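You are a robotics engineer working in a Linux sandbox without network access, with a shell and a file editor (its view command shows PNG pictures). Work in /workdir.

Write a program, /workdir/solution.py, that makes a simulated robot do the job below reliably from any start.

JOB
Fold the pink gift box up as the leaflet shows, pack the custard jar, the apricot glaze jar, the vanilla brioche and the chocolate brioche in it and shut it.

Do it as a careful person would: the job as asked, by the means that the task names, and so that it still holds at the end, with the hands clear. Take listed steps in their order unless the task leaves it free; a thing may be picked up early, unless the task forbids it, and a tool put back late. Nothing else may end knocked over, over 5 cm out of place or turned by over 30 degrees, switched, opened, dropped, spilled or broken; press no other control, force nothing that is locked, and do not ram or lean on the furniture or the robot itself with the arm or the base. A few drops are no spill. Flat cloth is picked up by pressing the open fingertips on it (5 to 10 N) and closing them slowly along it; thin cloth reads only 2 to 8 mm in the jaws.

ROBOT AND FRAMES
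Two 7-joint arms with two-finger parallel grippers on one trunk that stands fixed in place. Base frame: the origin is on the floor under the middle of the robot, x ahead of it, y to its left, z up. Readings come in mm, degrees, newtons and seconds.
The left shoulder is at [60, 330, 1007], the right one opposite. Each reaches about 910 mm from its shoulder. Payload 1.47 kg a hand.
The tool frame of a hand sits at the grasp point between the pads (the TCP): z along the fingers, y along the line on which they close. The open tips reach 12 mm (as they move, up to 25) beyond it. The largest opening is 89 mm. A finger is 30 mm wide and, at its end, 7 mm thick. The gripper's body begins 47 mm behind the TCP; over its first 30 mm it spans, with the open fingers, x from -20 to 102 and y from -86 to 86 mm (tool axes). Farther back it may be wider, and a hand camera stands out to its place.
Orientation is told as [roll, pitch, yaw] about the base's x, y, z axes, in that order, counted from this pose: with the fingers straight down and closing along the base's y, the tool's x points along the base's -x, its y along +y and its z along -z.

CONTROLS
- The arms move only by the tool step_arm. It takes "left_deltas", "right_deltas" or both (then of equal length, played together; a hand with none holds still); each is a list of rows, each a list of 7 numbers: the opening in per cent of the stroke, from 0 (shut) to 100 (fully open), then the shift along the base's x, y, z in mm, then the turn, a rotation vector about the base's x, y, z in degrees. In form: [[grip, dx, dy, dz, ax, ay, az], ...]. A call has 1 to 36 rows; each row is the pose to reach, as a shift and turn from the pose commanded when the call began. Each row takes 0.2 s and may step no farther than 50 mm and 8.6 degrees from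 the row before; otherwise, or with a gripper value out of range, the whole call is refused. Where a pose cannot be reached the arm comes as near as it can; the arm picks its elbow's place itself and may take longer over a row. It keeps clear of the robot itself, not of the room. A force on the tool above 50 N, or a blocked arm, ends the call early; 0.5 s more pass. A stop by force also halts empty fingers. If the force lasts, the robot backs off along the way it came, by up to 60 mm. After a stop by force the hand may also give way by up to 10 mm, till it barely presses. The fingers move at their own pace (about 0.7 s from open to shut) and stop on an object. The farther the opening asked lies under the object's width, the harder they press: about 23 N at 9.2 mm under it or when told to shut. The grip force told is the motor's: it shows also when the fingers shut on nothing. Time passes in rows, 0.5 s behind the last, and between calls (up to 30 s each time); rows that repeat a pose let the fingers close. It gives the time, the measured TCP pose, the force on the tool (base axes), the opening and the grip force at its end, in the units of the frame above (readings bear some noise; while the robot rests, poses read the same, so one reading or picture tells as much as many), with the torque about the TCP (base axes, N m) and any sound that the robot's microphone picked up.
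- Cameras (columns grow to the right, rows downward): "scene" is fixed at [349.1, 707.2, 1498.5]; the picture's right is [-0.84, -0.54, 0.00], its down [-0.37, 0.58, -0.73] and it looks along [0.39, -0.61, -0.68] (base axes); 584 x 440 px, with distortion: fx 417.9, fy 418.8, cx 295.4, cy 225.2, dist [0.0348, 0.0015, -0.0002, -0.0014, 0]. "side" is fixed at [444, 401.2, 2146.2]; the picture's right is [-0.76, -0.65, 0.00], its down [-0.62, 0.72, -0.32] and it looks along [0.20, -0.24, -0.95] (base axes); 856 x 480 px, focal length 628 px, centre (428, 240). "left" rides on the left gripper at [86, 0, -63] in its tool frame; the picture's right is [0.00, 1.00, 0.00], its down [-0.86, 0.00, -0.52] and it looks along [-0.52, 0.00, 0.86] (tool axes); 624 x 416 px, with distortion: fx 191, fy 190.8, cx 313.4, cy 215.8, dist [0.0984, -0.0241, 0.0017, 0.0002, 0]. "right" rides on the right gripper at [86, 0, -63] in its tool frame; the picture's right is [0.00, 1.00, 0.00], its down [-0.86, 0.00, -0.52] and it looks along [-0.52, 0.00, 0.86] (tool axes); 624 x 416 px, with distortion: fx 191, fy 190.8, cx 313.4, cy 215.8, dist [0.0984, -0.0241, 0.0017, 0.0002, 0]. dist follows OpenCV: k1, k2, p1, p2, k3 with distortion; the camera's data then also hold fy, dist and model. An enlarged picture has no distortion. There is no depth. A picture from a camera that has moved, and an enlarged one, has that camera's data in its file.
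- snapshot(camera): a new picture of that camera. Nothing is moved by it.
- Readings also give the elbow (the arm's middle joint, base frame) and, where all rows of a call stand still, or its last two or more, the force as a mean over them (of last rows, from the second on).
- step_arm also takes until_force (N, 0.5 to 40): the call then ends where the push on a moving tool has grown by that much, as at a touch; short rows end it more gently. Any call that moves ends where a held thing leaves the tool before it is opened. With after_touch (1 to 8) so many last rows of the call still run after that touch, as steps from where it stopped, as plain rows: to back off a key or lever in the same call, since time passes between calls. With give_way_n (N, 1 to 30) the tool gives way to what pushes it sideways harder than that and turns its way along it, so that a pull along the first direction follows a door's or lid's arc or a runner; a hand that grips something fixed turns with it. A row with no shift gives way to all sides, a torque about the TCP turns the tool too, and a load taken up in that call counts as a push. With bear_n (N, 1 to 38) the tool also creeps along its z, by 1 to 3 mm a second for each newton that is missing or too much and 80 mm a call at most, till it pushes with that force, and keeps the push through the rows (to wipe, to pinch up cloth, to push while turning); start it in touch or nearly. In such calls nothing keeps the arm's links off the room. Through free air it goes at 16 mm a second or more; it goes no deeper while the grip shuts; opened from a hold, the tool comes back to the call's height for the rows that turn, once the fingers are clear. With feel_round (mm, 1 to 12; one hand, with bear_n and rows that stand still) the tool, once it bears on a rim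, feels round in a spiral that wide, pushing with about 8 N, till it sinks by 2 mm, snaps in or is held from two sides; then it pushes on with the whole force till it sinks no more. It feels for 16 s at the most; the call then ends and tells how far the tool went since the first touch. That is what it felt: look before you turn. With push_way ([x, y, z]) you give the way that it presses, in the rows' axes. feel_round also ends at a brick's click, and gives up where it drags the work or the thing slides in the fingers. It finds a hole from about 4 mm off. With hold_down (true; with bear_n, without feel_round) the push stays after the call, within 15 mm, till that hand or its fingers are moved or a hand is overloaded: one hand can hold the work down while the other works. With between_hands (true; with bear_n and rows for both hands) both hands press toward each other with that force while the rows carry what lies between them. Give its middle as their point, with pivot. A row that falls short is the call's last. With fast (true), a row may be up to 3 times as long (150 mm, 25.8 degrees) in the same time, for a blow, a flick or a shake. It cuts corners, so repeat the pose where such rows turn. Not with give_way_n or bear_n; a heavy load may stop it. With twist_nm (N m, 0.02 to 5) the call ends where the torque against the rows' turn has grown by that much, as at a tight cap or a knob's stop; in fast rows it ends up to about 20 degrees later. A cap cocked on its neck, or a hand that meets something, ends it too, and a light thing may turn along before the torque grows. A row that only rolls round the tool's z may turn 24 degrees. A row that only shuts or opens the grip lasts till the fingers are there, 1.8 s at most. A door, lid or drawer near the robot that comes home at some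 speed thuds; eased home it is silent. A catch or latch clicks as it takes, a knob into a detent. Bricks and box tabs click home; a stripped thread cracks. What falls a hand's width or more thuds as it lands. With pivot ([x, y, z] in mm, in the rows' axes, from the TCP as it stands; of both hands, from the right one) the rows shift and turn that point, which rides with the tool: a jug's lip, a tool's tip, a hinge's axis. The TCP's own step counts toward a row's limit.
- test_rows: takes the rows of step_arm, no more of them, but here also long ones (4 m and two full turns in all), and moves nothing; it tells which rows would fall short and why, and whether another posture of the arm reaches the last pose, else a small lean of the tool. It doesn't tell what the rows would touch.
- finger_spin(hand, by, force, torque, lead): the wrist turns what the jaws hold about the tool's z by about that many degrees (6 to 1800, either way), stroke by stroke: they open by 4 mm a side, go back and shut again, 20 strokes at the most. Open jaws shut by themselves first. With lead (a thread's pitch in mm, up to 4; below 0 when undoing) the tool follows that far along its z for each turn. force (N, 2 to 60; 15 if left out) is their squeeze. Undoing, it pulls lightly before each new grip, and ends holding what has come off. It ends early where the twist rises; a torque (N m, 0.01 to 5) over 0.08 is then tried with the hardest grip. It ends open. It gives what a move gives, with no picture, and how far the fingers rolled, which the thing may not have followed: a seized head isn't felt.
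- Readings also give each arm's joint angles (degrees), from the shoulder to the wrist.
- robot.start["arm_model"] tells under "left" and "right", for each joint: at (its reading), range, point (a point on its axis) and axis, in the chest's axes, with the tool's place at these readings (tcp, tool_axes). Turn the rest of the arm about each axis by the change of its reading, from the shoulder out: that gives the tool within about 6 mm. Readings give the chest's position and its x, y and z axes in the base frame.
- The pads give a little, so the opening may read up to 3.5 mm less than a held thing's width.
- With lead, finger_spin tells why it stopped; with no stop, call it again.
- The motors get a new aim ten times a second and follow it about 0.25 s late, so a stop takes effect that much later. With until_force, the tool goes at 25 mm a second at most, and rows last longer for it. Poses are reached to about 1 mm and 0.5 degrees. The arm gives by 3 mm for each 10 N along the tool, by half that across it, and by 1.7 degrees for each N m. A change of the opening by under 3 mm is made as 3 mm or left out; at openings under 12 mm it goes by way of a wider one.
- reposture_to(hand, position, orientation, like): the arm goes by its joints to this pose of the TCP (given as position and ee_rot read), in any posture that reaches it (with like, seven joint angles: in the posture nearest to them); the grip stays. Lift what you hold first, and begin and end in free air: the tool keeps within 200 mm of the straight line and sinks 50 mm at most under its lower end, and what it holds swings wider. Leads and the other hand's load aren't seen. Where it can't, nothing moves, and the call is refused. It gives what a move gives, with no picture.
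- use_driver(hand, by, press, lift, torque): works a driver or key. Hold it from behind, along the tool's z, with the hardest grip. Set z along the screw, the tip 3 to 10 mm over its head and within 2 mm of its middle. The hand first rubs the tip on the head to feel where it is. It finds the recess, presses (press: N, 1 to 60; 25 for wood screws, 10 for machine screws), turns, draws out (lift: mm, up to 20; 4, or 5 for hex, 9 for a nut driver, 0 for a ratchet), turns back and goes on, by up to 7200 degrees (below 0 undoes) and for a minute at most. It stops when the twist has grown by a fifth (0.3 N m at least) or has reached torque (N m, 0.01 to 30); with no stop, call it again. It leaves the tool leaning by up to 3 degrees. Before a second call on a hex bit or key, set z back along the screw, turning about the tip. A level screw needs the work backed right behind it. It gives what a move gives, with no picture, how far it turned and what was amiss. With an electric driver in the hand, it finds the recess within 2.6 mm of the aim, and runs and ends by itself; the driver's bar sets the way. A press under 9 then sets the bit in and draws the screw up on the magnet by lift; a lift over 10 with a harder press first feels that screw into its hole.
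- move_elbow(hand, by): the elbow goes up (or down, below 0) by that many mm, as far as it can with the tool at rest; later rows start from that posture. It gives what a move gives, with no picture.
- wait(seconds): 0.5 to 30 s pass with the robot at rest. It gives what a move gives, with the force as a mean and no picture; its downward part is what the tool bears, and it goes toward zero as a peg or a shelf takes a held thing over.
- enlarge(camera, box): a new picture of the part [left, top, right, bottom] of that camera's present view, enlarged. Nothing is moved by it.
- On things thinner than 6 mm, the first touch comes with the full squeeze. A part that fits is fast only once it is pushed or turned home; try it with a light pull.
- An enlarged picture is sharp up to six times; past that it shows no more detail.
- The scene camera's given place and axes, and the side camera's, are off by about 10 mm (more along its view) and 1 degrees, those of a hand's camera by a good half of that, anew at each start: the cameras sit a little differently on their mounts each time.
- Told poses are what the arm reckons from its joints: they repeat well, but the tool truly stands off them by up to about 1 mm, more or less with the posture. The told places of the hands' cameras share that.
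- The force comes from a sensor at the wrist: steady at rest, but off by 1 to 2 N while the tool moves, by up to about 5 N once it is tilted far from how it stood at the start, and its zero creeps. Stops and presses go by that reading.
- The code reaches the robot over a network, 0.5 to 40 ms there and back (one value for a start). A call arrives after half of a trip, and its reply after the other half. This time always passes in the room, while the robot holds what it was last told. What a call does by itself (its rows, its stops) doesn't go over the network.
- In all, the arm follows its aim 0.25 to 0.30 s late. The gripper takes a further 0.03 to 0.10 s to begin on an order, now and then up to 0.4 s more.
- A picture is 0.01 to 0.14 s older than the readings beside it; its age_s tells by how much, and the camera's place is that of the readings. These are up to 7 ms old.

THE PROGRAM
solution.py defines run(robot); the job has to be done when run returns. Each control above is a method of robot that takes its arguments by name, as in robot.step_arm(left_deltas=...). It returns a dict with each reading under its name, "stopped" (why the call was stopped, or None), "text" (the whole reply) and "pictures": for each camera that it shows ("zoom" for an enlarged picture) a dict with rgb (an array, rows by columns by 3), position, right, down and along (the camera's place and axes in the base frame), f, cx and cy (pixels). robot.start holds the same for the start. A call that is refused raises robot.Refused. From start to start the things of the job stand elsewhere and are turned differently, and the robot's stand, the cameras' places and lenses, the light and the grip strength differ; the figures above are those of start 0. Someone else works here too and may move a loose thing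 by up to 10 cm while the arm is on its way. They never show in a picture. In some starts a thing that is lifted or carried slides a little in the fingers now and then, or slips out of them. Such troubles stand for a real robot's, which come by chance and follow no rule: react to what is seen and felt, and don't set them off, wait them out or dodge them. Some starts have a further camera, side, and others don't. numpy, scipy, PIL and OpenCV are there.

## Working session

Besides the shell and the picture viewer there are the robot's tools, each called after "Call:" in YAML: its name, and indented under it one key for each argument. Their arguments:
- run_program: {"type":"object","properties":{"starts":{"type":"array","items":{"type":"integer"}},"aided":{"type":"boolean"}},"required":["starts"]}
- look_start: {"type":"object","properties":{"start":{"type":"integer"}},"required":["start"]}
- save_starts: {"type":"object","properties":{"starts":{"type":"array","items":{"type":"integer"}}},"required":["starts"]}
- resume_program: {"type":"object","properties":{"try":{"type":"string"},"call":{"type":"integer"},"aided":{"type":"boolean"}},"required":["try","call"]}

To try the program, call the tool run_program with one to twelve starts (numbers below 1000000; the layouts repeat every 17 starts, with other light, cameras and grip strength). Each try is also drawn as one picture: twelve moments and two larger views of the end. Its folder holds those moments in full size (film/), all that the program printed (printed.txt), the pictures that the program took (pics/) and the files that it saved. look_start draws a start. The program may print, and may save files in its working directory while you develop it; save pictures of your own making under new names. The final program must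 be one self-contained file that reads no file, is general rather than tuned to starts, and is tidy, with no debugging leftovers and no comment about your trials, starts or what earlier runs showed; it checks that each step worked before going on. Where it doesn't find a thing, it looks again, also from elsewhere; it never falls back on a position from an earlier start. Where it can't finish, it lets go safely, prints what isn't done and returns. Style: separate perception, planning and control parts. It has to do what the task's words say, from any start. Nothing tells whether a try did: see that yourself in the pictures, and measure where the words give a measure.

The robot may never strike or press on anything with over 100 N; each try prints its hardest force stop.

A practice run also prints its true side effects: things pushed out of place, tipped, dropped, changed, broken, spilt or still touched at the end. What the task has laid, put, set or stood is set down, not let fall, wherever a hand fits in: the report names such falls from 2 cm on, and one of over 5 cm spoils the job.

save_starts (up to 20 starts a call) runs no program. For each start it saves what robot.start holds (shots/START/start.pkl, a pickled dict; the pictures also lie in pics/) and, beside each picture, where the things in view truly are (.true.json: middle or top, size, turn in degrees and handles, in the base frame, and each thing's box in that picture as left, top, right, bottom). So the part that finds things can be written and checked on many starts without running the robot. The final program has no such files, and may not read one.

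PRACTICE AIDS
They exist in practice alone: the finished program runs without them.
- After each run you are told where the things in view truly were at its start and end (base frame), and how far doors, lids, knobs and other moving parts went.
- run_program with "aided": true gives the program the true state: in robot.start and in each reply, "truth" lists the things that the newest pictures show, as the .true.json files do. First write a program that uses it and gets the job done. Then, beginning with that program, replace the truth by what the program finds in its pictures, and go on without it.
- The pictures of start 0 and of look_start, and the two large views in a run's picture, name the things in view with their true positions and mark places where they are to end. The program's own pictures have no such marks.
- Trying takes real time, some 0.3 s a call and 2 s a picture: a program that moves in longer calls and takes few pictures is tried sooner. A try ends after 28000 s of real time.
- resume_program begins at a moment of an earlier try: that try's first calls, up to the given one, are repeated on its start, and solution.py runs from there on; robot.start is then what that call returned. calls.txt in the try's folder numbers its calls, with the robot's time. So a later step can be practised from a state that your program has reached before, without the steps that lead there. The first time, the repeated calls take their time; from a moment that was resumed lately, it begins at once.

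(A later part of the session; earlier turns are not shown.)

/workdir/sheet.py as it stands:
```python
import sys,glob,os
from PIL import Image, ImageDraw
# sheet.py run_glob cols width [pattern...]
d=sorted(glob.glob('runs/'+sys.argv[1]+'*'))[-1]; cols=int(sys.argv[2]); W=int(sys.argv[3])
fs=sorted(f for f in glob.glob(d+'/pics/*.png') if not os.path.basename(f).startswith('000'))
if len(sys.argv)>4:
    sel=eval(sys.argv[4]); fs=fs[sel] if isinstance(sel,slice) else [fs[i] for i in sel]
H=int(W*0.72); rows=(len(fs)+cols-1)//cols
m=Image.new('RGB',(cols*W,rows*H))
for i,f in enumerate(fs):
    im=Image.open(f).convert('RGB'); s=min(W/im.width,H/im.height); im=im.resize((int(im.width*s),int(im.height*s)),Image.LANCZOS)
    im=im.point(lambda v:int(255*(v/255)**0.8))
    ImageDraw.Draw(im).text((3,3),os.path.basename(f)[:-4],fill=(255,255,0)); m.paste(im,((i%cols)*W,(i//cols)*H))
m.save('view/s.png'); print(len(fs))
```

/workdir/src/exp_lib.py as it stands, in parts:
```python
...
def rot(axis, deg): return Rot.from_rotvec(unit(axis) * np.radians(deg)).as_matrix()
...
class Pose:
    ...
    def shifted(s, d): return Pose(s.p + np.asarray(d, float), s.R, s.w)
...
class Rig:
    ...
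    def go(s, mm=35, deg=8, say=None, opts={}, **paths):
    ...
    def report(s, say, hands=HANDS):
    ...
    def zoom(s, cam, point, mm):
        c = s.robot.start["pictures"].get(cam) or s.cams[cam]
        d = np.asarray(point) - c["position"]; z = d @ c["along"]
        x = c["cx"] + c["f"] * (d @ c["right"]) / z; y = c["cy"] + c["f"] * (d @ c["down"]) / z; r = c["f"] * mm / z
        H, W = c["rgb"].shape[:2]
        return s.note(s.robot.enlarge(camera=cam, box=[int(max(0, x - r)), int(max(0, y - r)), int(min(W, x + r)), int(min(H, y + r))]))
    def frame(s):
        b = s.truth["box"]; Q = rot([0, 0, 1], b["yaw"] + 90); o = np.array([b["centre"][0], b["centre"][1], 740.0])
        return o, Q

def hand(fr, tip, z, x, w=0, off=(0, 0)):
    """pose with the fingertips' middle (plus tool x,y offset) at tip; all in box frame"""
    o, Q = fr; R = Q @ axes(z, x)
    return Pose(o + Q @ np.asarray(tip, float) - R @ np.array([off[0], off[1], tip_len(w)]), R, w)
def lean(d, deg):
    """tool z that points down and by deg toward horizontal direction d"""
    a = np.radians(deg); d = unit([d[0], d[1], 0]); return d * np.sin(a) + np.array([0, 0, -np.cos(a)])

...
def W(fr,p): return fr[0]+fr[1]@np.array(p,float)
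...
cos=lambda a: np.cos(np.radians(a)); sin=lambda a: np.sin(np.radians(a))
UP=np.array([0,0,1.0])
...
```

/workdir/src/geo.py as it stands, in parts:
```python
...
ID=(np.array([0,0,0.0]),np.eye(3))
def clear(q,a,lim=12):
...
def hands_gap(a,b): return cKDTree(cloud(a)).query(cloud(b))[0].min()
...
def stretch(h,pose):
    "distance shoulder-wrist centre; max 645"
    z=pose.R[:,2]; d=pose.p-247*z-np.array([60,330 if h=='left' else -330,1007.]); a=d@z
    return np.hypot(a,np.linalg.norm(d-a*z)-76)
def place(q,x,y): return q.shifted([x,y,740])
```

View /workdir/view/leaflet.png

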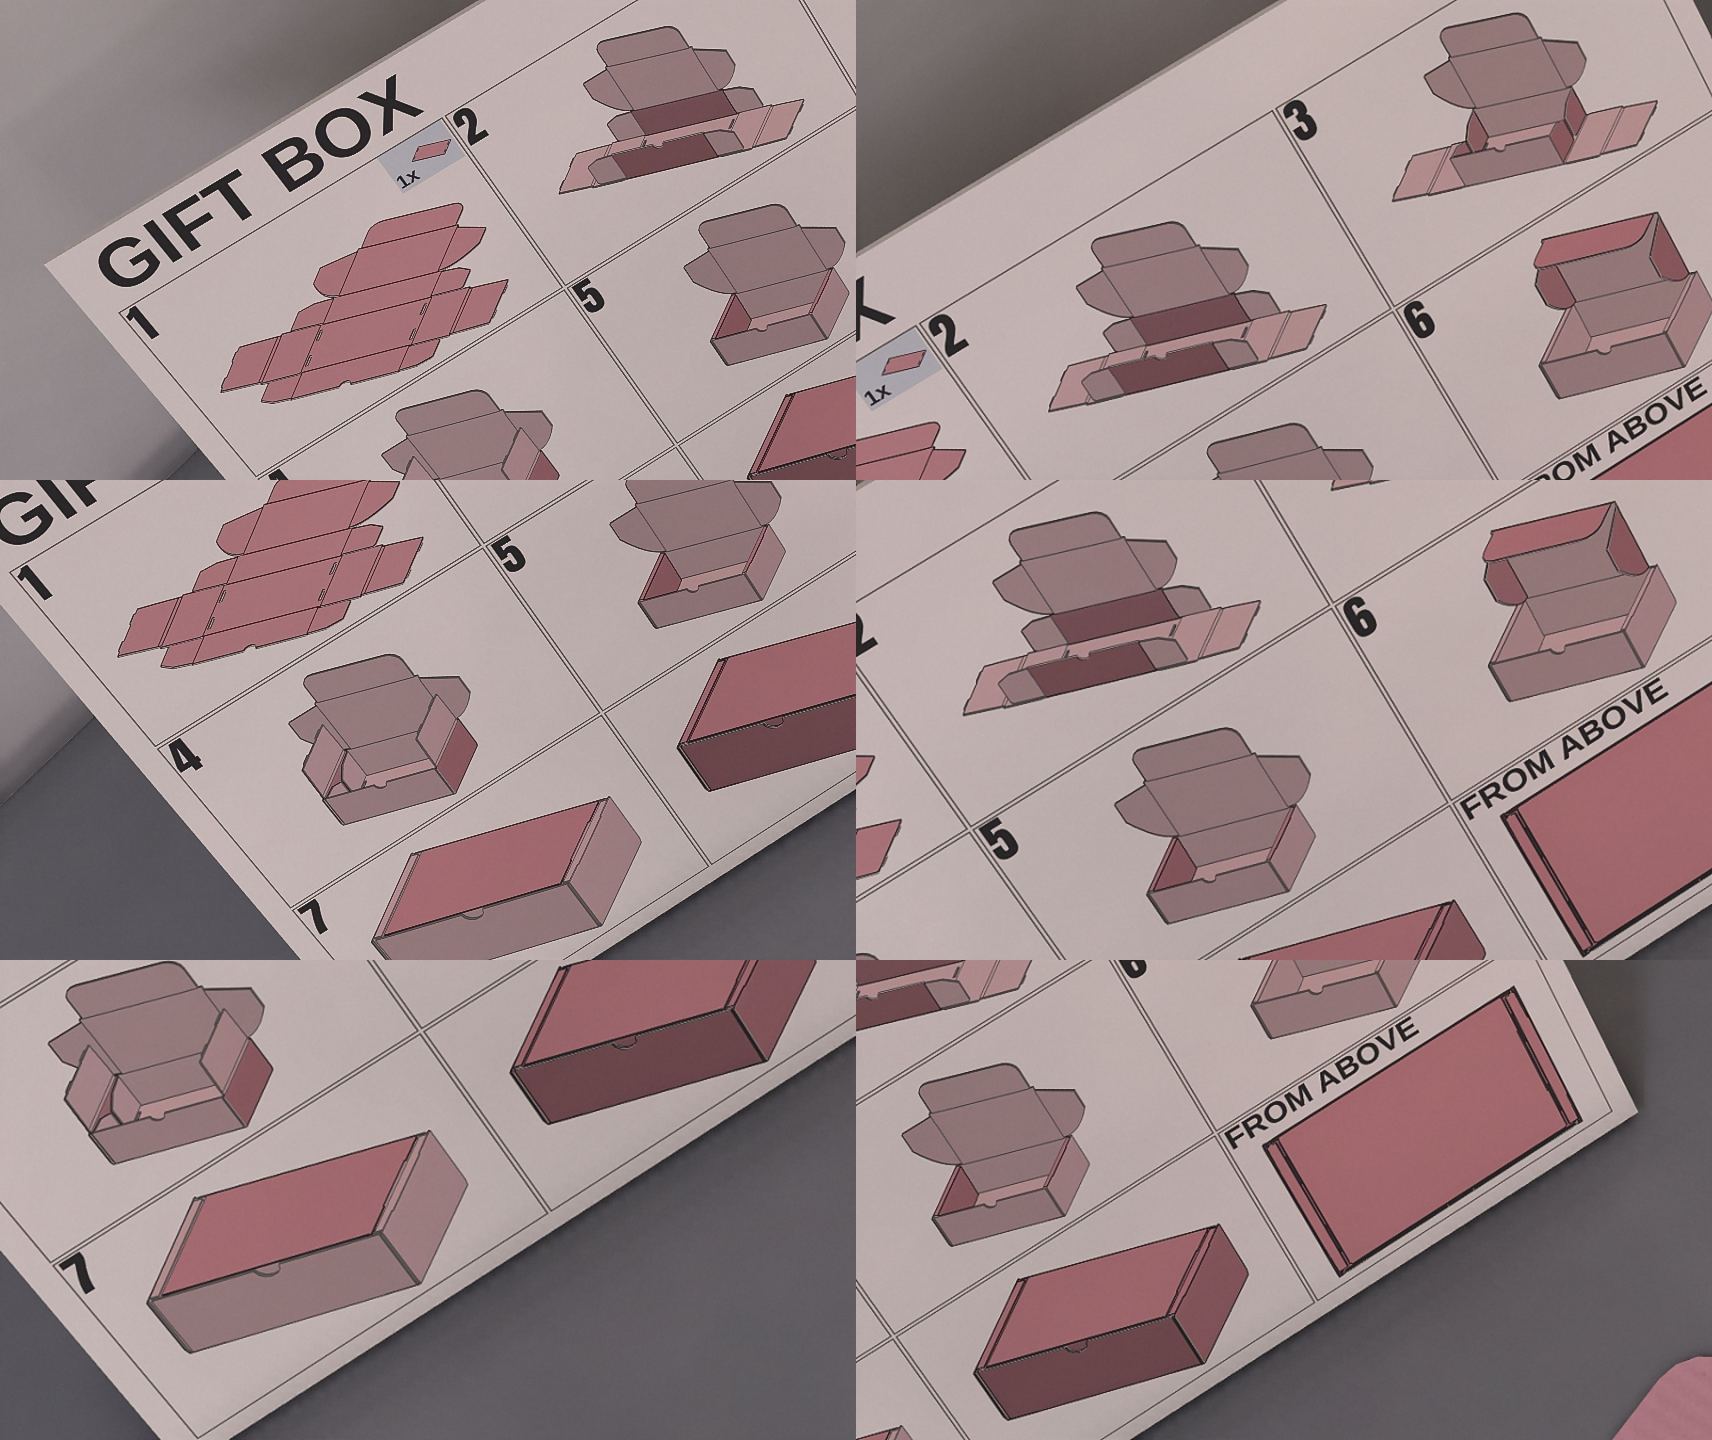

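View /workdir/view/rect.png

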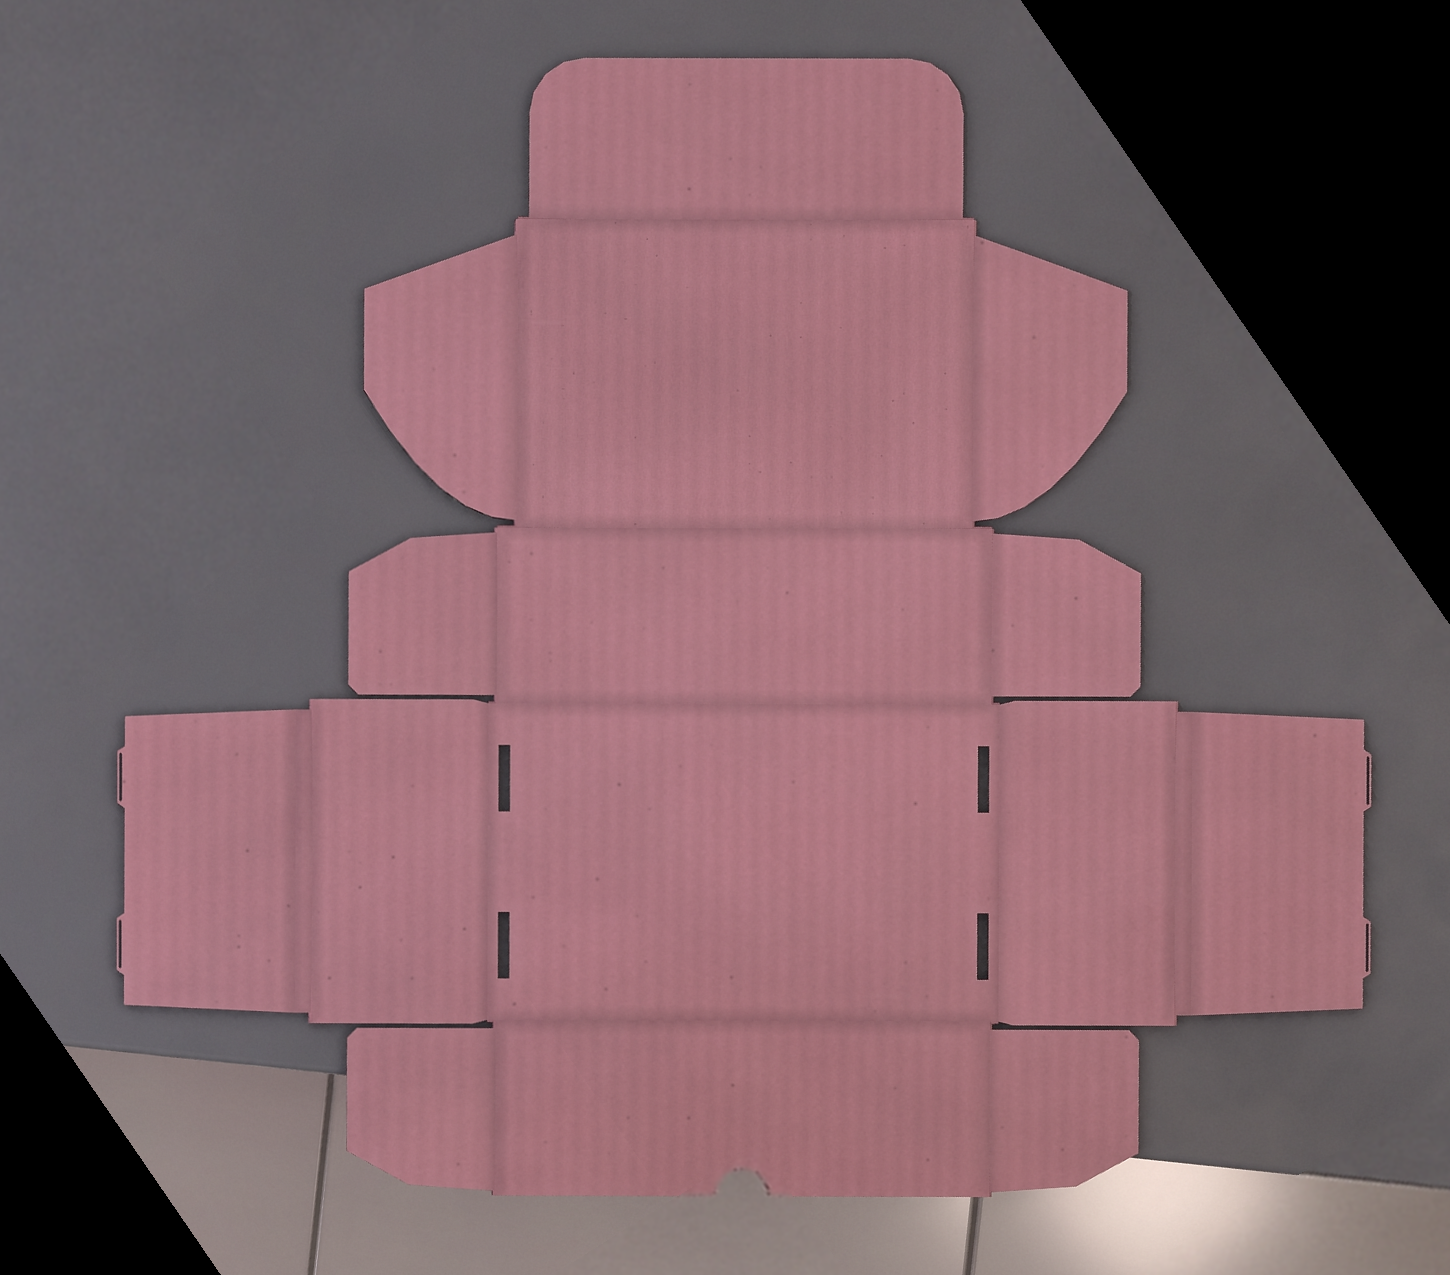

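View /workdir/view/scenes0.png

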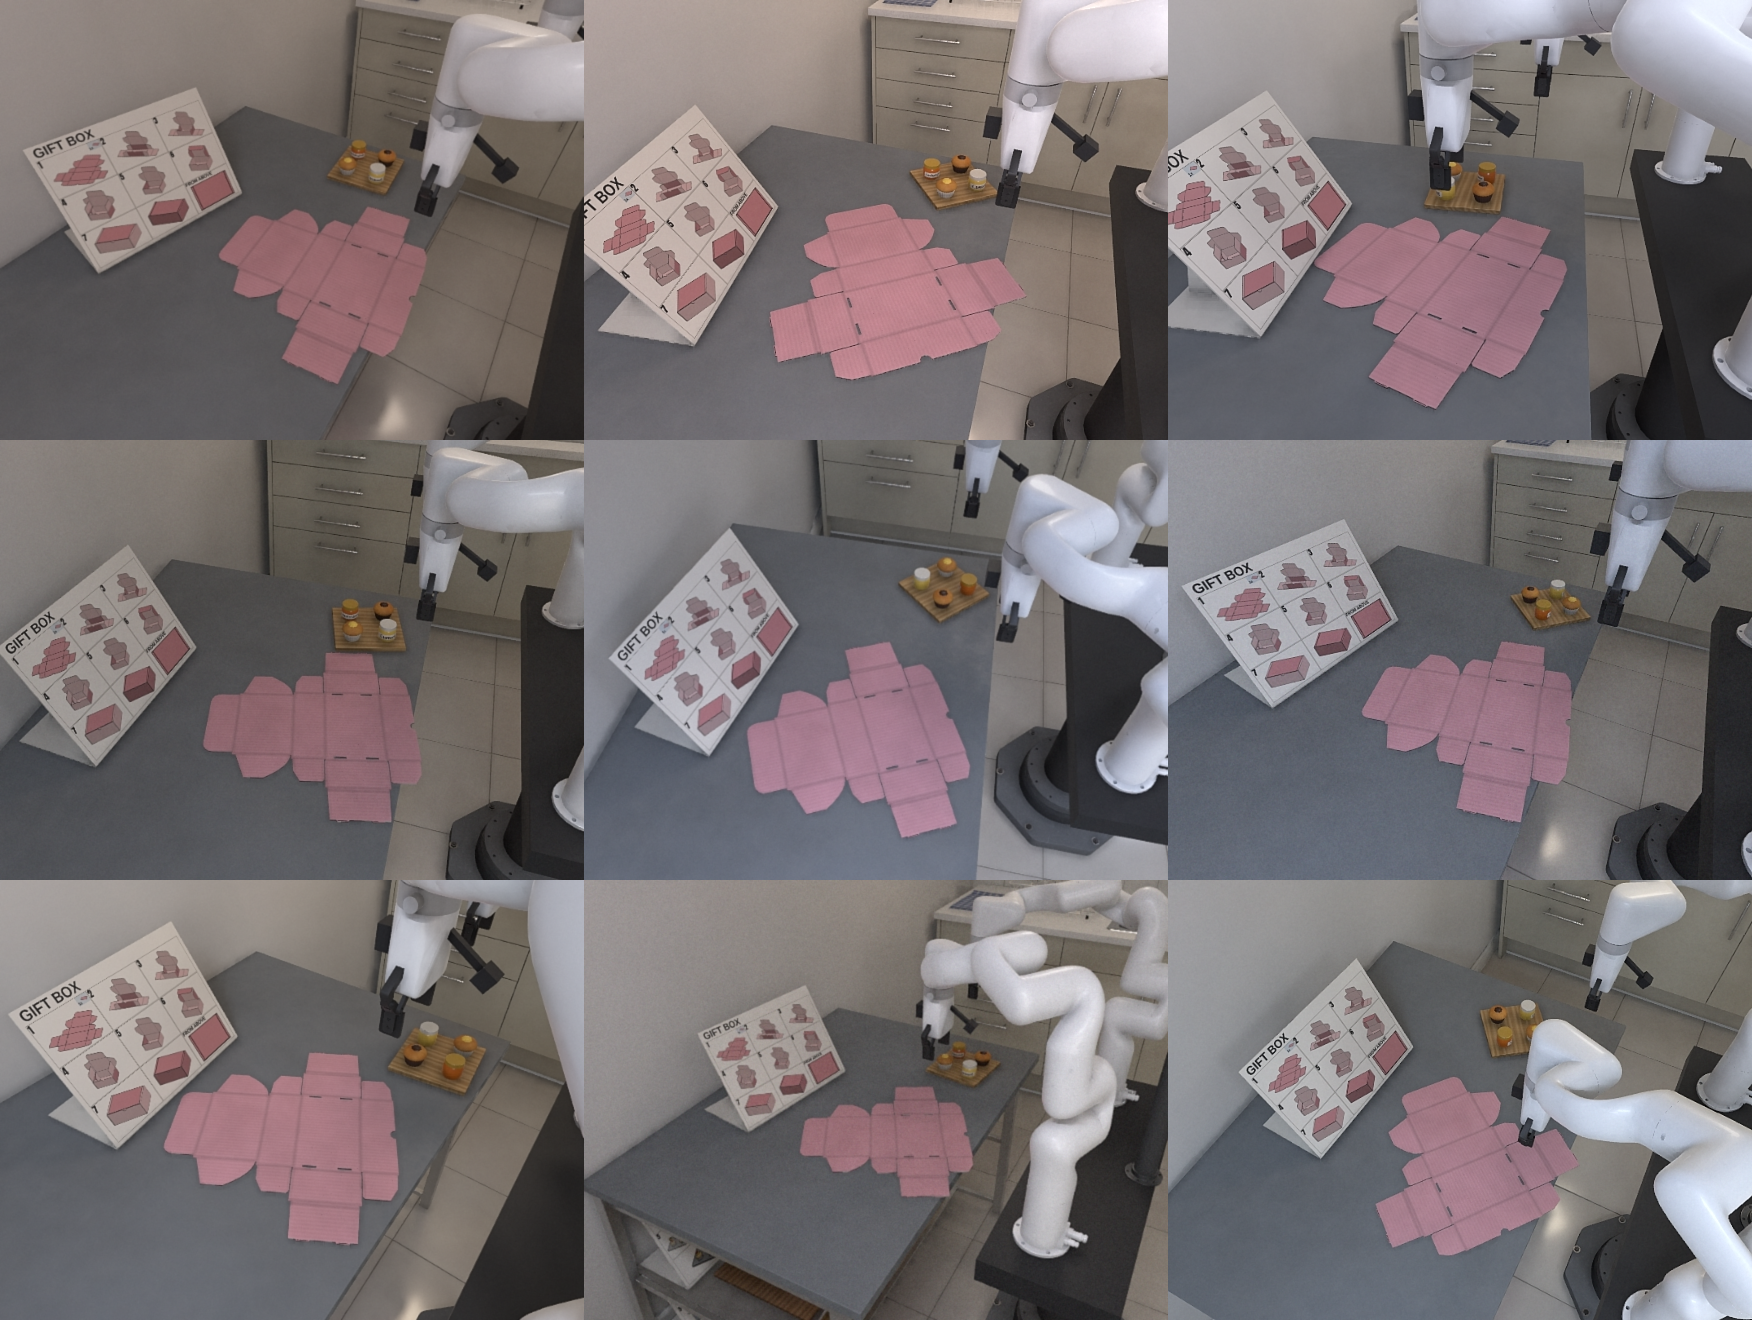

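```bash
cd /workdir; cat runs/012_start0/printed.txt; cat shots/0/pics/*scene*.true.json | head -c 1200; ls shots/0 shots/0/pics
```

```text
press #7 lF(-0.1,0.1,0.5) rF(-4.4,-2.3,12.0) e(0.8,0.5,7.2) | 563,132,741 y-84 t0 
lift6 #10 lF(-0.8,0.1,-0.7) rF(-3.4,-1.8,11.7) | 563,132,741 y-84 t0 FW=4
lift12 #12 lF(-1.5,1.2,-2.2) rF(-2.1,-1.1,11.2) | 564,132,741 y-84 t0 FW=9
lift20 #14 lF(-2.1,0.7,-3.0) rF(-0.6,-0.2,9.9) | 565,132,741 y-84 t0 FW=17
back #16 lF(-0.1,0.0,0.6) rF(-0.5,-0.2,9.8) | 565,132,741 y-84 t0 FW=4
lift20 #18 lF(-2.6,0.2,-2.9) rF(0.0,0.2,9.5) | 566,132,741 y-85 t0 FW=16
lift30 #20 lF(-3.4,0.4,-2.5) e(-1.6,0.4,-0.8) rF(0.8,0.4,9.2) | 566,132,741 y-85 t0 FW=25
lift40 #22 lF(-3.8,0.4,-1.8) e(-1.8,-0.1,-0.8) rF(1.5,0.4,8.9) | 567,132,741 y-85 t0 FW=35
back #24 lF(0.1,-0.0,0.3) rF(1.4,0.5,9.0) | 567,132,741 y-85 t0 FW=15
fold60 #26 lF(-2.5,0.4,-2.7) rF(1.8,0.5,8.9) | 567,132,741 y-85 t0 FW=56
  back #28 lF(0.1,-0.0,0.1) rF(1.7,0.6,8.8) | 567,132,741 y-85 t0 FW=27
fold90 #30 lF(-3.6,-0.4,1.3) e(-0.7,-0.2,1.9) rF(1.9,0.5,8.8) | 567,132,741 y-85 t0 FW=84
  back #33 lF(-0.1,0.1,0.2) rF(1.9,0.5,8.9) | 567,132,741 y-85 t0 FW=44
fold110 #37 lF(-2.9,-0.9,2.0) e(-0.6,-0.9,1.3) rF(-0.9,-1.5,10.9) | 568,133,741 y-86 t0 FW=102
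  back #39 lF(-0.2,-0.1,0.3) rF(-0.9,-1.5,10.9) | 568,133,741 y-86 t0 FW=54
fold130 #42 lF(-1.9,-1.3,2.5) rF(-0.6,-1.4,10.8) | 568,133,741 y-86 t0 FW=123
  back #45 lF(-0.0,-0.1,0.5) rF(-0.7,-1.4,10.9) | 568,133,741 y-86 t0 FW=66
  rest30 #46 lF(-0.0,-0.1,0.4) rF(-0.6,-1.2,10.8) | 569,133,741 y-86 t0 FW=66
{"time_s": 0.0, "things": [{"name": "pink gift box", "centre": [562.0, 131.0, 741.0], "size": [206.0, 128.0, 3.0], "yaw": -84.0, "tilt": 0, "foot_top_z": [740.0, 743.0], "box": [311, 241, 396, 325]}, {"name": "custard jar", "centre": [673.0, -223.0, 774.0], "size": [45.0, 45.0, 44.0], "yaw": -175.0, "tilt": 0, "foot_top_z": [752.0, 796.0], "box": [368, 162, 386, 184]}, {"name": "pink gift box inside", "top": [566.0, 132.0, 743.0], "size": [162.0, 101.0], "yaw": -84.0}, {"name": "apricot glaze jar", "centre": [771.0, -304.0, 774.0], "size": [45.0, 45.0, 44.0], "yaw": -175.0, "tilt": 0, "foot_top_z": [752.0, 796.0], "box": [351, 140, 366, 160]}, {"name": "vanilla brioche", "centre": [762.0, -215.0, 774.0], "size": [54.0, 54.0, 44.0], "yaw": 5.0, "tilt": 0, "foot_top_z": [752.0, 796.0], "box": [338, 157, 357, 176]}, {"name": "chocolate brioche", "centre": [681.0, -313.0, 774.0], "size": [54.0, 54.0, 44.0], "yaw": 5.0, "tilt": 0, "foot_top_z": [752.0, 796.0], "box": [377, 149, 396, 167]}, {"name": "pink gift box front wall", "centre": [463.0, 121.0, 741.0], "moves": "turns", "axis": [-0.1, 0.99, 0.0], "pivot": [498.0, 125.0, 741.0], "now": 0.0, "shut_open": [90.0, 0.0], "box": [368, 25shots/0:
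pics
start.pkl

shots/0/pics:
000_left.json
000_left.png
000_left.true.json
000_right.json
000_right.png
000_right.true.json
000_scene.json
000_scene.png
000_scene.true.json
000_side.json
000_side.png
000_side.true.json
```

```bash
cd /workdir; cat > src/steps.py <<'EOF'
EDGE=465
def drag(g,target,yaw=0):
    fr=g.frame(); to=(np.array([target[0],target[1],740.0]),rot([0,0,1],yaw))
    P=lambda f,z:hand(f,[10,0,z],[0,0,-1],[-1,0,0],70)
    g.go(left=[P(fr,120),P(fr,15)]); g.go(left=P(fr,-1.5),mm=4,say="press")
    g.go(left=P(to,-1.5),mm=10,deg=3,say="drag"); g.go(left=[P(to,15),P(to,150)])
    g.zoom("scene",W(to,[60,0,30]),300); g.report("dragged",[])
def lidpush(fr,a,beta,gamma,v,r=146,off=0):
    "fingertip behind the lid at polar angle a"
    e=np.array([cos(a),0,sin(a)]); n=np.array([-sin(a),0,cos(a)]); s=np.array([0,1.0,0])
    inpl=s*cos(gamma)+e*sin(gamma); back=inpl*cos(beta)+n*sin(beta)
    x=e*cos(gamma)-s*sin(gamma)
    return hand(fr,np.array([64,v,1.5])+e*r-n*off,-back,x)
def holder(fr,u,v,z,az=0,l=52,cam=-1):
    d=np.array([cos(az),sin(az),0]); return hand(fr,[u,v,z+6*sin(l)],lean(d,l),np.cross(UP,d)*cam)
EOF
cat > /tmp/t1.py <<'EOF'
import sys; sys.path.insert(0,'/workdir/src')
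from geo import *
exec(open('/workdir/src/steps.py').read())
K=[(12,38,-20,132,146,20),(30,25,-10,128,146,16),(60,5,0,125,146,10),(90,-15,15,120,146,8),(110,-25,35,118,146,7),(125,-35,55,110,146,6),(145,-55,75,100,146,5),(166,-75,90,100,146,3)]
for k in K:
    q=lidpush(ID,*k); a={'BW':k[0]-6,'lid':10}
    o=f"{k} lean {np.degrees(np.arccos(-q.R[2,2])):.0f} | {clear(q,a)} | reach {stretch('left',place(q,549,131)):.0f} {stretch('left',place(q,549,280)):.0f}"
    for u in (35,-35):
      h=holder(ID,u,20,3,az=15); o+=f" || h{u}: {clear(h,a,20)} gap {hands_gap(q,h):.0f}"
    print(o)
for az in (0,15,30):
  print(az,[round(stretch('right',place(holder(ID,u,20,3,az=az),x,y))) for u in (35,-35) for x,y in ((549,131),(549,280),(390,280))])
EOF
python3 /tmp/t1.py
```

```text
(12, 38, -20, 132, 146, 20) lean 57 | f+/LLW:-1 f-/LLW:-1 link/LLW:9 body/table:8 | reach 546 591 || h35: f+/base:-1 f-/base:5 link/base:15 body/base:8 body/FW:14 body/table:11 gap 176 || h-35: f+/base:-1 f+/FW:9 f-/base:5 f-/FW:19 link/base:19 link/FW:15 body/FW:8 body/table:11 gap 220
(30, 25, -10, 128, 146, 16) lean 73 | f+/LLW:-1 f-/LLW:-1 link/LLW:11 | reach 555 610 || h35: f+/base:-1 f-/base:5 link/base:15 body/base:8 body/FW:14 body/table:11 gap 178 || h-35: f+/base:-1 f+/FW:9 f-/base:5 f-/FW:19 link/base:19 link/FW:15 body/FW:8 body/table:11 gap 229
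(60, 5, 0, 125, 146, 10) lean 88 | f+/LLW:-1 f-/LLW:3 link/LLW:11 | reach 584 648 || h35: f+/base:-1 f-/base:5 link/base:15 body/base:8 body/FW:14 body/table:11 gap 161 || h-35: f+/base:-1 f+/FW:9 f-/base:5 f-/FW:19 link/base:19 link/FW:15 body/FW:8 body/table:11 gap 214
(90, -15, 15, 120, 146, 8) lean 76 | f+/LLW:-1 f-/LLW:3 link/LLW:7 | reach 591 654 || h35: f+/base:-1 f-/base:5 link/base:15 body/base:8 body/FW:14 body/table:11 gap 121 || h-35: f+/base:-1 f+/FW:9 f-/base:5 f-/FW:19 link/base:19 link/FW:15 body/FW:8 body/table:11 gap 168
(110, -25, 35, 118, 146, 7) lean 51 | f+/LLW:-1 f-/LLW:3 link/LLW:9 | reach 515 570 || h35: f+/base:-1 f-/base:5 f-/BW:17 link/base:15 body/base:8 body/FW:14 body/lid:20 body/table:11 gap 101 || h-35: f+/base:-1 f+/FW:9 f-/base:5 f-/FW:19 link/base:19 link/FW:15 body/FW:8 body/table:11 gap 128
(125, -35, 55, 110, 146, 6) lean 29 | f+/lid:5 f+/LLW:-1 f-/lid:6 f-/LLW:2 | reach 436 471 || h35: f+/base:-1 f+/BW:17 f-/base:5 f-/BW:11 link/base:15 link/BW:14 link/lid:-1 body/base:8 body/FW:14 body/lid:-1 body/TF:19 body/table:11 cam/BW:17 cam/lid:10 cam/RBE:19 cam/RLW:9 gap 69 || h-35: f+/base:-1 f+/FW:9 f-/base:5 f-/FW:19 link/base:19 link/FW:15 body/FW:8 body/table:11 gap 90
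(145, -55, 75, 100, 146, 5) lean 9 | f+/lid:-1 f+/LLW:-1 f-/lid:2 f-/LLW:1 | reach 379 385 || h35: f+/base:-1 f+/BW:10 f+/lid:15 f-/base:5 f-/BW:1 f-/lid:5 link/base:15 link/BW:-1 link/lid:-1 body/base:8 body/FW:14 body/lid:-1 body/TF:-1 body/table:11 cam/BW:10 cam/lid:-1 cam/RBE:12 cam/RLW:-1 gap 23 || h-35: f+/base:-1 f+/FW:9 f-/base:5 f-/FW:19 link/base:19 link/FW:15 link/lid:-1 link/TF:-1 body/FW:8 body/lid:-1 body/TF:-1 body/table:11 cam/lid:14 cam/RLW:12 gap 55
(166, -75, 90, 100, 146, 3) lean 1 | f+/lid:-1 f+/LLW:-1 f-/lid:-0 f-/LLW:-0 | reach 346 337 || h35: f+/base:-1 f+/BW:-1 f+/lid:-1 f-/base:5 f-/BW:-1 f-/lid:5 link/base:15 link/BW:-1 link/lid:-1 body/base:8 body/FW:14 body/lid:-1 body/TF:20 body/table:11 cam/BW:18 cam/lid:15 cam/RBE:19 cam/RLW:16 gap 1 || h-35: f+/base:-1 f+/FW:9 f+/lid:3 f-/base:5 f-/FW:19 f-/lid:-1 link/base:19 link/FW:15 link/lid:-1 link/TF:-1 body/FW:8 body/lid:-1 body/TF:-1 body/table:11 cam/lid:2 cam/RLW:4 gap 1
0 [516, 640, 582, 479, 610, 567]
15 [489, 606, 538, 447, 572, 520]
30 [477, 586, 508, 431, 548, 485]
```

```bash
cd /workdir; cat > /tmp/e.py <<'EOF'
def run(robot):
    g = Rig(robot)
    drag(g,(EDGE+84,135))
    fr=g.frame()
    S=lambda z:hand(fr,[-122,-20,z],lean([0,1],20),[-1,0,0],0)
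    L=lambda a,v=132,off=20:lidpush(fr,a,38,-20,v,146,off)
    L0=lambda v,z:hand(fr,[208,v,z],L(0).R[:,2] if False else fr[1].T@L(0).R[:,2],fr[1].T@L(0).R[:,0])
    g.go(left=[L0(190,120),L0(180,10)],right=[S(100),S(15)])
    for z in (0,-3,-6,-9):
        g.go(right=S(z),mm=3); g.zoom("scene",W(fr,[60,0,30]),300); g.report(f"seesaw{z}",["right"])
    g.go(left=L0(130,10),mm=10,say="under")
    g.go(right=[S(15),S(80)],mm=10); g.zoom("scene",W(fr,[60,0,30]),300); g.report("rests",[])
    H=lambda u,z:holder(fr,u,20,z,az=15)
    g.go(right=[H(35,60),H(35,15)]); g.go(right=H(35,-5),mm=4,say="hold")
    K=[(12,38,-20,132,146,20),(30,25,-10,128,146,16),(60,5,0,125,146,10),(90,-15,15,120,146,8),(110,-25,35,118,146,7),(125,-35,55,110,146,6),(145,-55,75,100,146,5),(166,-75,90,100,146,3)]
    def key(a): return lidpush(fr,*[np.interp(a,[k[0] for k in K],[k[i] for k in K]) for i in range(6)])
    arc=lambda a,b:[key(x) for x in np.linspace(a,b,int(abs(b-a)/5)+2)]
    g.go(left=arc(12,40),mm=15); g.zoom("scene",W(fr,[60,0,30]),300); g.report("a40",["left"])
    g.go(left=arc(40,85),mm=15); g.zoom("scene",W(fr,[60,0,30]),300); g.report("a85",["left"])
    g.go(left=arc(85,42),mm=15); g.zoom("scene",W(fr,[60,0,30]),300); g.report("a42",["left"])
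    g.go(right=[H(35,15),H(-35,15)]); g.go(right=H(-35,-7),mm=4,say="hold2")
    g.go(left=arc(42,125),mm=15); g.zoom("scene",W(fr,[60,0,30]),300); g.report("a125",["left"])
    g.go(right=[H(-35,12),H(-150,20),H(-150,20).shifted([0,-200,30])],mm=20); g.zoom("scene",W(fr,[60,0,30]),300); g.report("left alone",["left"])
    g.go(left=arc(125,166),mm=15); g.zoom("scene",W(fr,[60,0,30]),300); g.report("a166",["left"])
    g.go(left=arc(166,75),mm=15); g.zoom("scene",W(fr,[60,0,30]),300); g.report("back",["left"])
EOF
cat src/exp_lib.py src/steps.py /tmp/e.py > solution.py
```

```text
(no output)
```

Call:
run_program:
  starts: [0]
  aided: true

```text
start 0: the program ran to its end; ended at 70 s after 40 calls; force stops 0; side effects: none; picture: runs/013_start0/film.png
truly, at the start (base frame, mm): pink gift box middle [562.0, 131.0, 741.0], turned -84.0 degrees; custard jar middle [673.0, -223.0, 774.0], turned -175.0 degrees; pink gift box inside top [566.0, 132.0, 743.0], turned -84.0 degrees; apricot glaze jar middle [771.0, -304.0, 774.0], turned -175.0 degrees; vanilla brioche middle [762.0, -215.0, 774.0], turned 5.0 degrees; chocolate brioche middle [681.0, -313.0, 774.0], turned 5.0 degrees; pink gift box front wall middle [463.0, 121.0, 741.0], turned to 0.0 degrees (shut 90.0, open 0.0); pink gift box right front ear middle [477.0, -7.0, 741.0], turned to 0.0 degrees (shut 90.0, open 0.0); pink gift box left front ear middle [451.0, 249.0, 741.0], turned to -0.0 degrees (shut 90.0, open 0.0); pink gift box right outer wall middle [576.0, -7.0, 741.0], turned to 0.0 degrees (shut 90.0, open 0.0); pink gift box left outer wall middle [548.0, 270.0, 741.0], turned to 0.0 degrees (shut 90.0, open 0.0); pink gift box right wall top middle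 [580.0, -46.0, 741.0], turned to 0.0 degrees (shut 90.0, open 0.0); pink gift box back wall middle [661.0, 141.0, 741.0], turned to -0.0 degrees (shut 90.0, open 0.0); pink gift box left wall top middle [544.0, 308.0, 741.0], turned to 0.0 degrees (shut 90.0, open 0.0); pink gift box right inner wall middle [584.0, -84.0, 741.0], turned to 0.0 degrees (shut 90.0, open 0.0); pink gift box right back ear middle [673.0, 13.0, 741.0], turned to 0.0 degrees (shut 90.0, open 0.0)
truly, at the end (base frame, mm): pink gift box middle [542.0, 118.0, 742.0], turned -90.0 degrees; custard jar middle [673.0, -223.0, 774.0], turned -175.0 degrees; pink gift box inside top [546.0, 118.0, 743.0], turned -90.0 degrees; apricot glaze jar middle [771.0, -304.0, 774.0], turned -175.0 degrees; vanilla brioche middle [762.0, -215.0, 774.0], turned 5.0 degrees; chocolate brioche middle [681.0, -313.0, 774.0], turned 5.0 degrees; pink gift box right front ear middle [443.0, -11.0, 742.0], turned to 1.3 degrees (shut 90.0, open 0.0); pink gift box left back ear middle [641.0, 246.0, 742.0], turned to 0.2 degrees (shut 90.0, open 0.0); pink gift box right wall top middle [541.0, -60.0, 742.0], turned to 1.1 degrees (shut 90.0, open 0.0); pink gift box left lid wing middle [740.0, 236.0, 742.0], turned to 0.5 degrees (shut 90.0, open 0.0); pink gift box right inner wall middle [541.0, -98.0, 744.0], turned to 1.0 degrees (shut 90.0, open 0.0); pink gift box right outer wall middle [541.0, -21.0, 742.0], turned to 0.3 degrees (shut 90.0, open 0.0); pink gift box left wall top middle [543.0, 295.0, 742.0], turned to 0.2 degrees (shut 90.0, open 0.0); pink gift box left outer wall middle [543.0, 257.0, 742.0], turned to 0.0 degrees (shut 90.0, open 0.0); pink gift box left inner wall middle [543.0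, 334.0, 742.0], turned to 0.2 degrees (shut 90.0, open 0.0); pink gift box front wall middle [443.0, 118.0, 742.0], turned to 0.0 degrees (shut 90.0, open 0.0)
truly, parts that move: pink gift box front wall turns from 90 (shut) to 0 (open) degrees: 0 at the start, -4.8 to 0 on the way, 0 at the end; pink gift box right front ear turns from 90 (shut) to 0 (open) degrees: 0 at the start, 0 to 3.9 on the way, 1.3 at the end; pink gift box left front ear turns from 90 (shut) to 0 (open) degrees: -0 at the start, -0.1 to -0 on the way, 0 at the end; pink gift box right outer wall turns from 90 (shut) to 0 (open) degrees: 0 at the start, 0 to 1.2 on the way, 0.3 at the end; pink gift box left outer wall turns from 90 (shut) to 0 (open) degrees: 0 at the start, -1 to 0 on the way, 0 at the end; pink gift box right wall top turns from 90 (shut) to 0 (open) degrees: 0 at the start, 0 to 1.1 on the way, 1.1 at the end; pink gift box back wall turns from 90 (shut) to 0 (open) degrees: -0 at the start, -1 to 3.5 on the way, -0 at the end; pink gift box left wall top turns from 90 (shut) to 0 (open) degrees: 0 at the start, 0 to 0.2 on the way, 0.2 at the end
press #3 lF(-2.5,0.4,7.6) e(0.6,-1.0,4.2) w70.7 g2.1 rF(-0.1,-0.2,0.1) | 563,131,741 y-84 t0 
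drag #4 lF(2.4,-0.6,5.8) e(3.1,-1.8,4.5) rF(-0.0,-0.2,-0.1) | 555,133,741 y-86 t0 
dragged #6 lF(0.1,-0.1,0.0) rF(0.1,-0.3,0.0) | 554,134,742 y-86 t0 
seesaw0 #10 lF(-0.4,0.3,0.1) rF(-2.2,-1.7,5.7) e(0.3,0.5,3.2) | 555,134,743 y-86 t0 FW=-3
seesaw-3 #12 lF(-0.4,0.4,0.2) rF(-4.6,-3.5,9.9) e(0.2,0.7,5.3) | 555,134,745 y-86 t1 FW=-4
seesaw-6 #14 lF(-0.3,0.2,0.2) rF(-3.0,-1.1,8.9) e(0.6,0.5,6.0) | 552,134,765 y-86 t13 FW=-5
seesaw-9 #16 lF(-0.4,0.3,0.1) rF(-1.1,-0.8,6.2) e(1.0,0.8,4.6) | 536,134,797 y-87 t35 FW=-5
under #17 lF(-0.7,0.4,-0.2) rF(-1.9,-1.7,7.3) | 535,134,798 y-87 t35 FW=-5
rests #19 lF(-0.3,0.5,-0.3) rF(-0.1,-0.1,-0.1) | 544,131,772 y-86 t13 LLW=3 RFE=4
hold #22 lF(0.2,0.8,-1.1) rF(-2.8,-2.6,12.1) e(0.8,-0.4,8.7) | 541,117,741 y-90 t0 BW=4 LLW=7
a40 #24 lF(-0.5,0.3,0.0) rF(-2.7,-2.5,12.0) | 541,117,741 y-90 t0 
a85 #27 lF(-0.2,0.1,-0.1) rF(-1.4,-1.6,11.4) | 541,117,741 y-90 t0 
a42 #29 lF(-0.4,0.3,-0.2) rF(-3.0,-2.9,12.1) | 542,117,741 y-90 t0 
hold2 #31 lF(-0.3,0.3,-0.2) rF(-4.1,-2.0,15.3) e(0.8,0.3,10.6) | 542,118,741 y-90 t0 
a125 #34 lF(-0.4,-0.1,-0.5) rF(-3.3,-1.6,15.1) | 542,118,741 y-90 t0 
left alone #36 lF(-0.2,0.0,-0.1) rF(0.2,0.1,0.0) | 542,118,742 y-90 t0 
a166 #38 lF(-0.3,0.0,0.2) rF(0.0,0.1,-0.1) | 542,118,742 y-90 t0 
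back #41 lF(-0.7,0.4,-0.4) rF(0.0,0.2,-0.2) | 542,118,742 y-90 t0
```

```bash
cd /workdir; rm -f view/s.png; python3 sheet.py 013 3 500 "[0,2,3,4,5,6]"
```

```text
6
```

View /workdir/view/s.png

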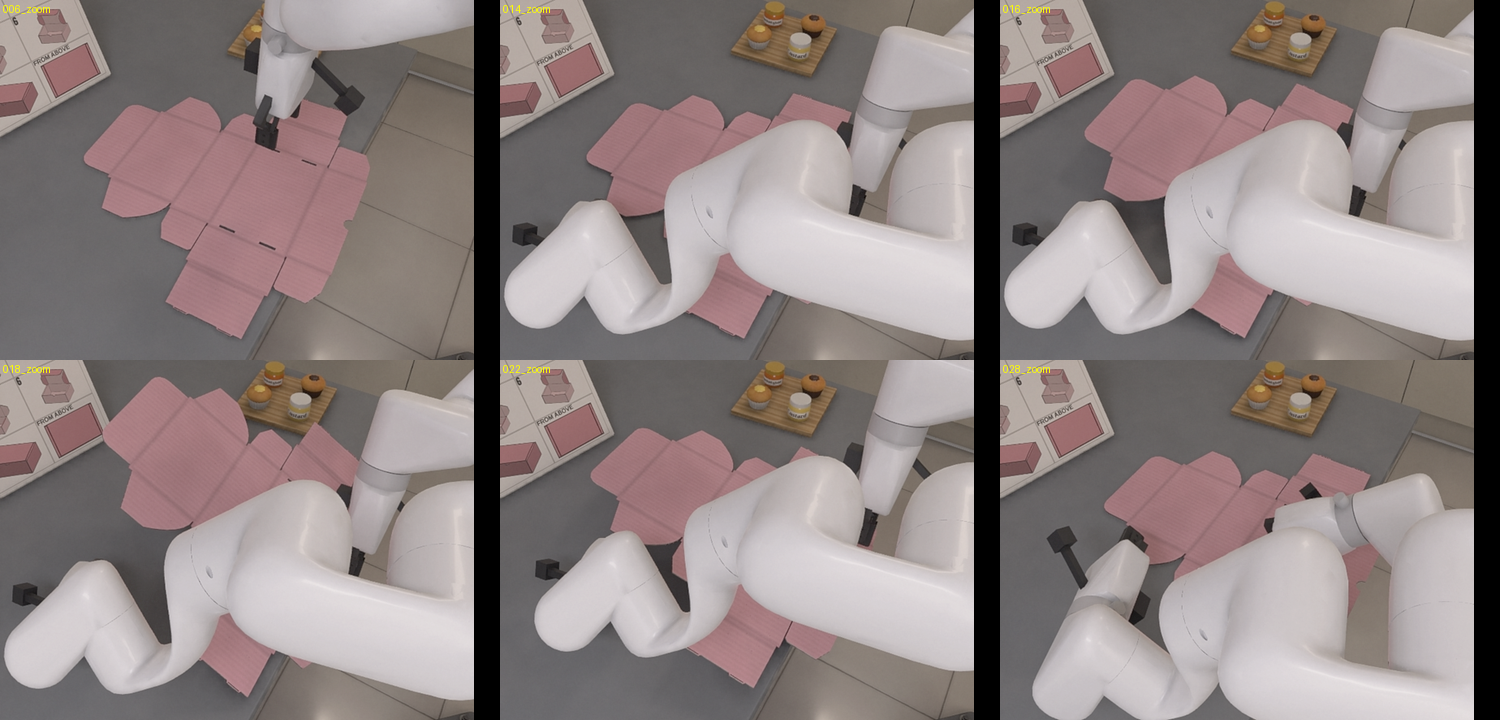

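```bash
cd /workdir; cat > src/steps.py <<'EOF'
EDGE=460
def look(g,say,hands=[],at=(60,0,30),mm=300):
    g.zoom("scene",W(g.frame(),at),mm); g.report(say,hands)
def drag(g,target,yaw=0):
    fr=g.frame(); to=(np.array([target[0],target[1],740.0]),rot([0,0,1],yaw))
    P=lambda f,z:hand(f,[0,140,z],[0,0,-1],[0,-1,0],85)
    g.go(left=[P(fr,120),P(fr,15)]); g.go(left=P(fr,-3),mm=4,say="press")
    g.go(left=P(to,-3),mm=10,deg=3,say="drag"); g.go(left=[P(to,15),P(to,150)])
    look(g,"dragged")
def lidpush(fr,a,beta,gamma,v,r=146,off=0):
    "fingertip behind the lid at polar angle a"
    e=np.array([cos(a),0,sin(a)]); n=np.array([-sin(a),0,cos(a)]); s=np.array([0,1.0,0])
    inpl=s*cos(gamma)+e*sin(gamma); back=inpl*cos(beta)+n*sin(beta)
    x=e*cos(gamma)-s*sin(gamma)
    return hand(fr,np.array([64,v,1.5])+e*r-n*off,-back,x)
def holder(fr,u,v,z,az=0,l=52,cam=-1):
    d=np.array([cos(az),sin(az),0]); return hand(fr,[u,v,z+6*sin(l)],lean(d,l),np.cross(UP,d)*cam)
KB=[(22,12,-15,118,146,14),(35,3,-10,116,146,12),(60,-3,0,116,146,10),(90,-15,15,118,146,8),(110,-25,35,118,146,7),(125,-35,55,110,146,6),(145,-55,75,100,146,5),(166,-75,90,100,146,3)]
def keyB(fr,a): return lidpush(fr,*[np.interp(a,[k[0] for k in KB],[k[i] for k in KB]) for i in range(6)])
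def back_wall(g):
    fr=g.frame(); ue=EDGE-fr[0][0]; lev=ue+116
    S=lambda a,dz=0:hand(fr,[ue-lev*cos(a)-3*sin(a)-6,-35,3*cos(a)-lev*sin(a)+dz],[0,0,-1],[0,1,0])
    L=keyB(fr,22); out=fr[1]@np.array([0,65,0.0])
    g.go(left=[L.shifted(out+[0,0,100]),L.shifted(out)],right=[S(0,100),S(0,12)])
    g.go(right=[S(0),S(13,-1),S(26,-1.5)],mm=3); look(g,"seesaw",["right"])
    g.go(left=L,mm=15,say="under")
    g.go(right=[S(13),S(0,10)],mm=4); g.go(right=S(0,90)); look(g,"rests")
    H=lambda u,z:holder(fr,u,20,z,az=15)
    g.go(right=[H(35,90),H(35,40)]); g.go(right=H(35,-5),mm=5); look(g,"hold",["right"])
    arc=lambda a,b:[keyB(fr,x) for x in np.linspace(a,b,int(abs(b-a)/5)+2)]
    g.go(left=arc(22,85),mm=15); look(g,"a85",["left"])
    g.go(left=arc(85,42),mm=15); look(g,"a42",["left"])
    g.go(right=[H(35,15),H(-35,15)]); g.go(right=H(-35,-7),mm=4,say="hold2")
    g.go(left=arc(42,125),mm=15); look(g,"a125",["left"])
    g.go(right=[H(-35,12),H(-150,20),H(-150,20).shifted([0,-200,30])],mm=20); look(g,"alone",["left"])
    g.go(left=arc(125,166),mm=15); look(g,"a166",["left"])
    g.go(left=arc(166,75),mm=15); look(g,"back",["left"])
EOF
cat > /tmp/t1.py <<'EOF'
import sys; sys.path.insert(0,'/workdir/src')
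from geo import *
exec(open('/workdir/src/steps.py').read())
for k in KB[:4]:
    q=lidpush(ID,*k); a={'BW':k[0]-5,'lid':8}
    print(f"{k} lean {np.degrees(np.arccos(-q.R[2,2])):.0f} tipz {(q.p+q.R[:,2]*24)[2]:.0f} | {clear(q,a,20)} | reach {stretch('left',place(q,549,131)):.0f} {stretch('left',place(q,549,280)):.0f}")
EOF
python3 /tmp/t1.py
cat > /tmp/e.py <<'EOF'
def run(robot):
    g = Rig(robot)
    drag(g,(EDGE+76,135))
    back_wall(g)
EOF
cat src/exp_lib.py src/steps.py /tmp/e.py > solution.py
```

```text
(22, 12, -15, 118, 146, 14) lean 84 tipz 43 | f+/lid:20 f+/LLW:-1 f-/LLW:1 link/LLW:2 link/table:-0 body/table:-1 | reach 588 642
(35, 3, -10, 116, 146, 12) lean 93 tipz 75 | f+/lid:20 f+/LLW:-1 f-/LLW:5 link/LLW:-0 body/table:14 | reach 615 672
(60, -3, 0, 116, 146, 10) lean 91 tipz 123 | f+/LLW:-1 f-/LLW:6 link/LLW:4 | reach 619 680
(90, -15, 15, 118, 146, 8) lean 76 tipz 148 | f+/LLW:-1 f-/LLW:4 link/LLW:4 | reach 591 653
```

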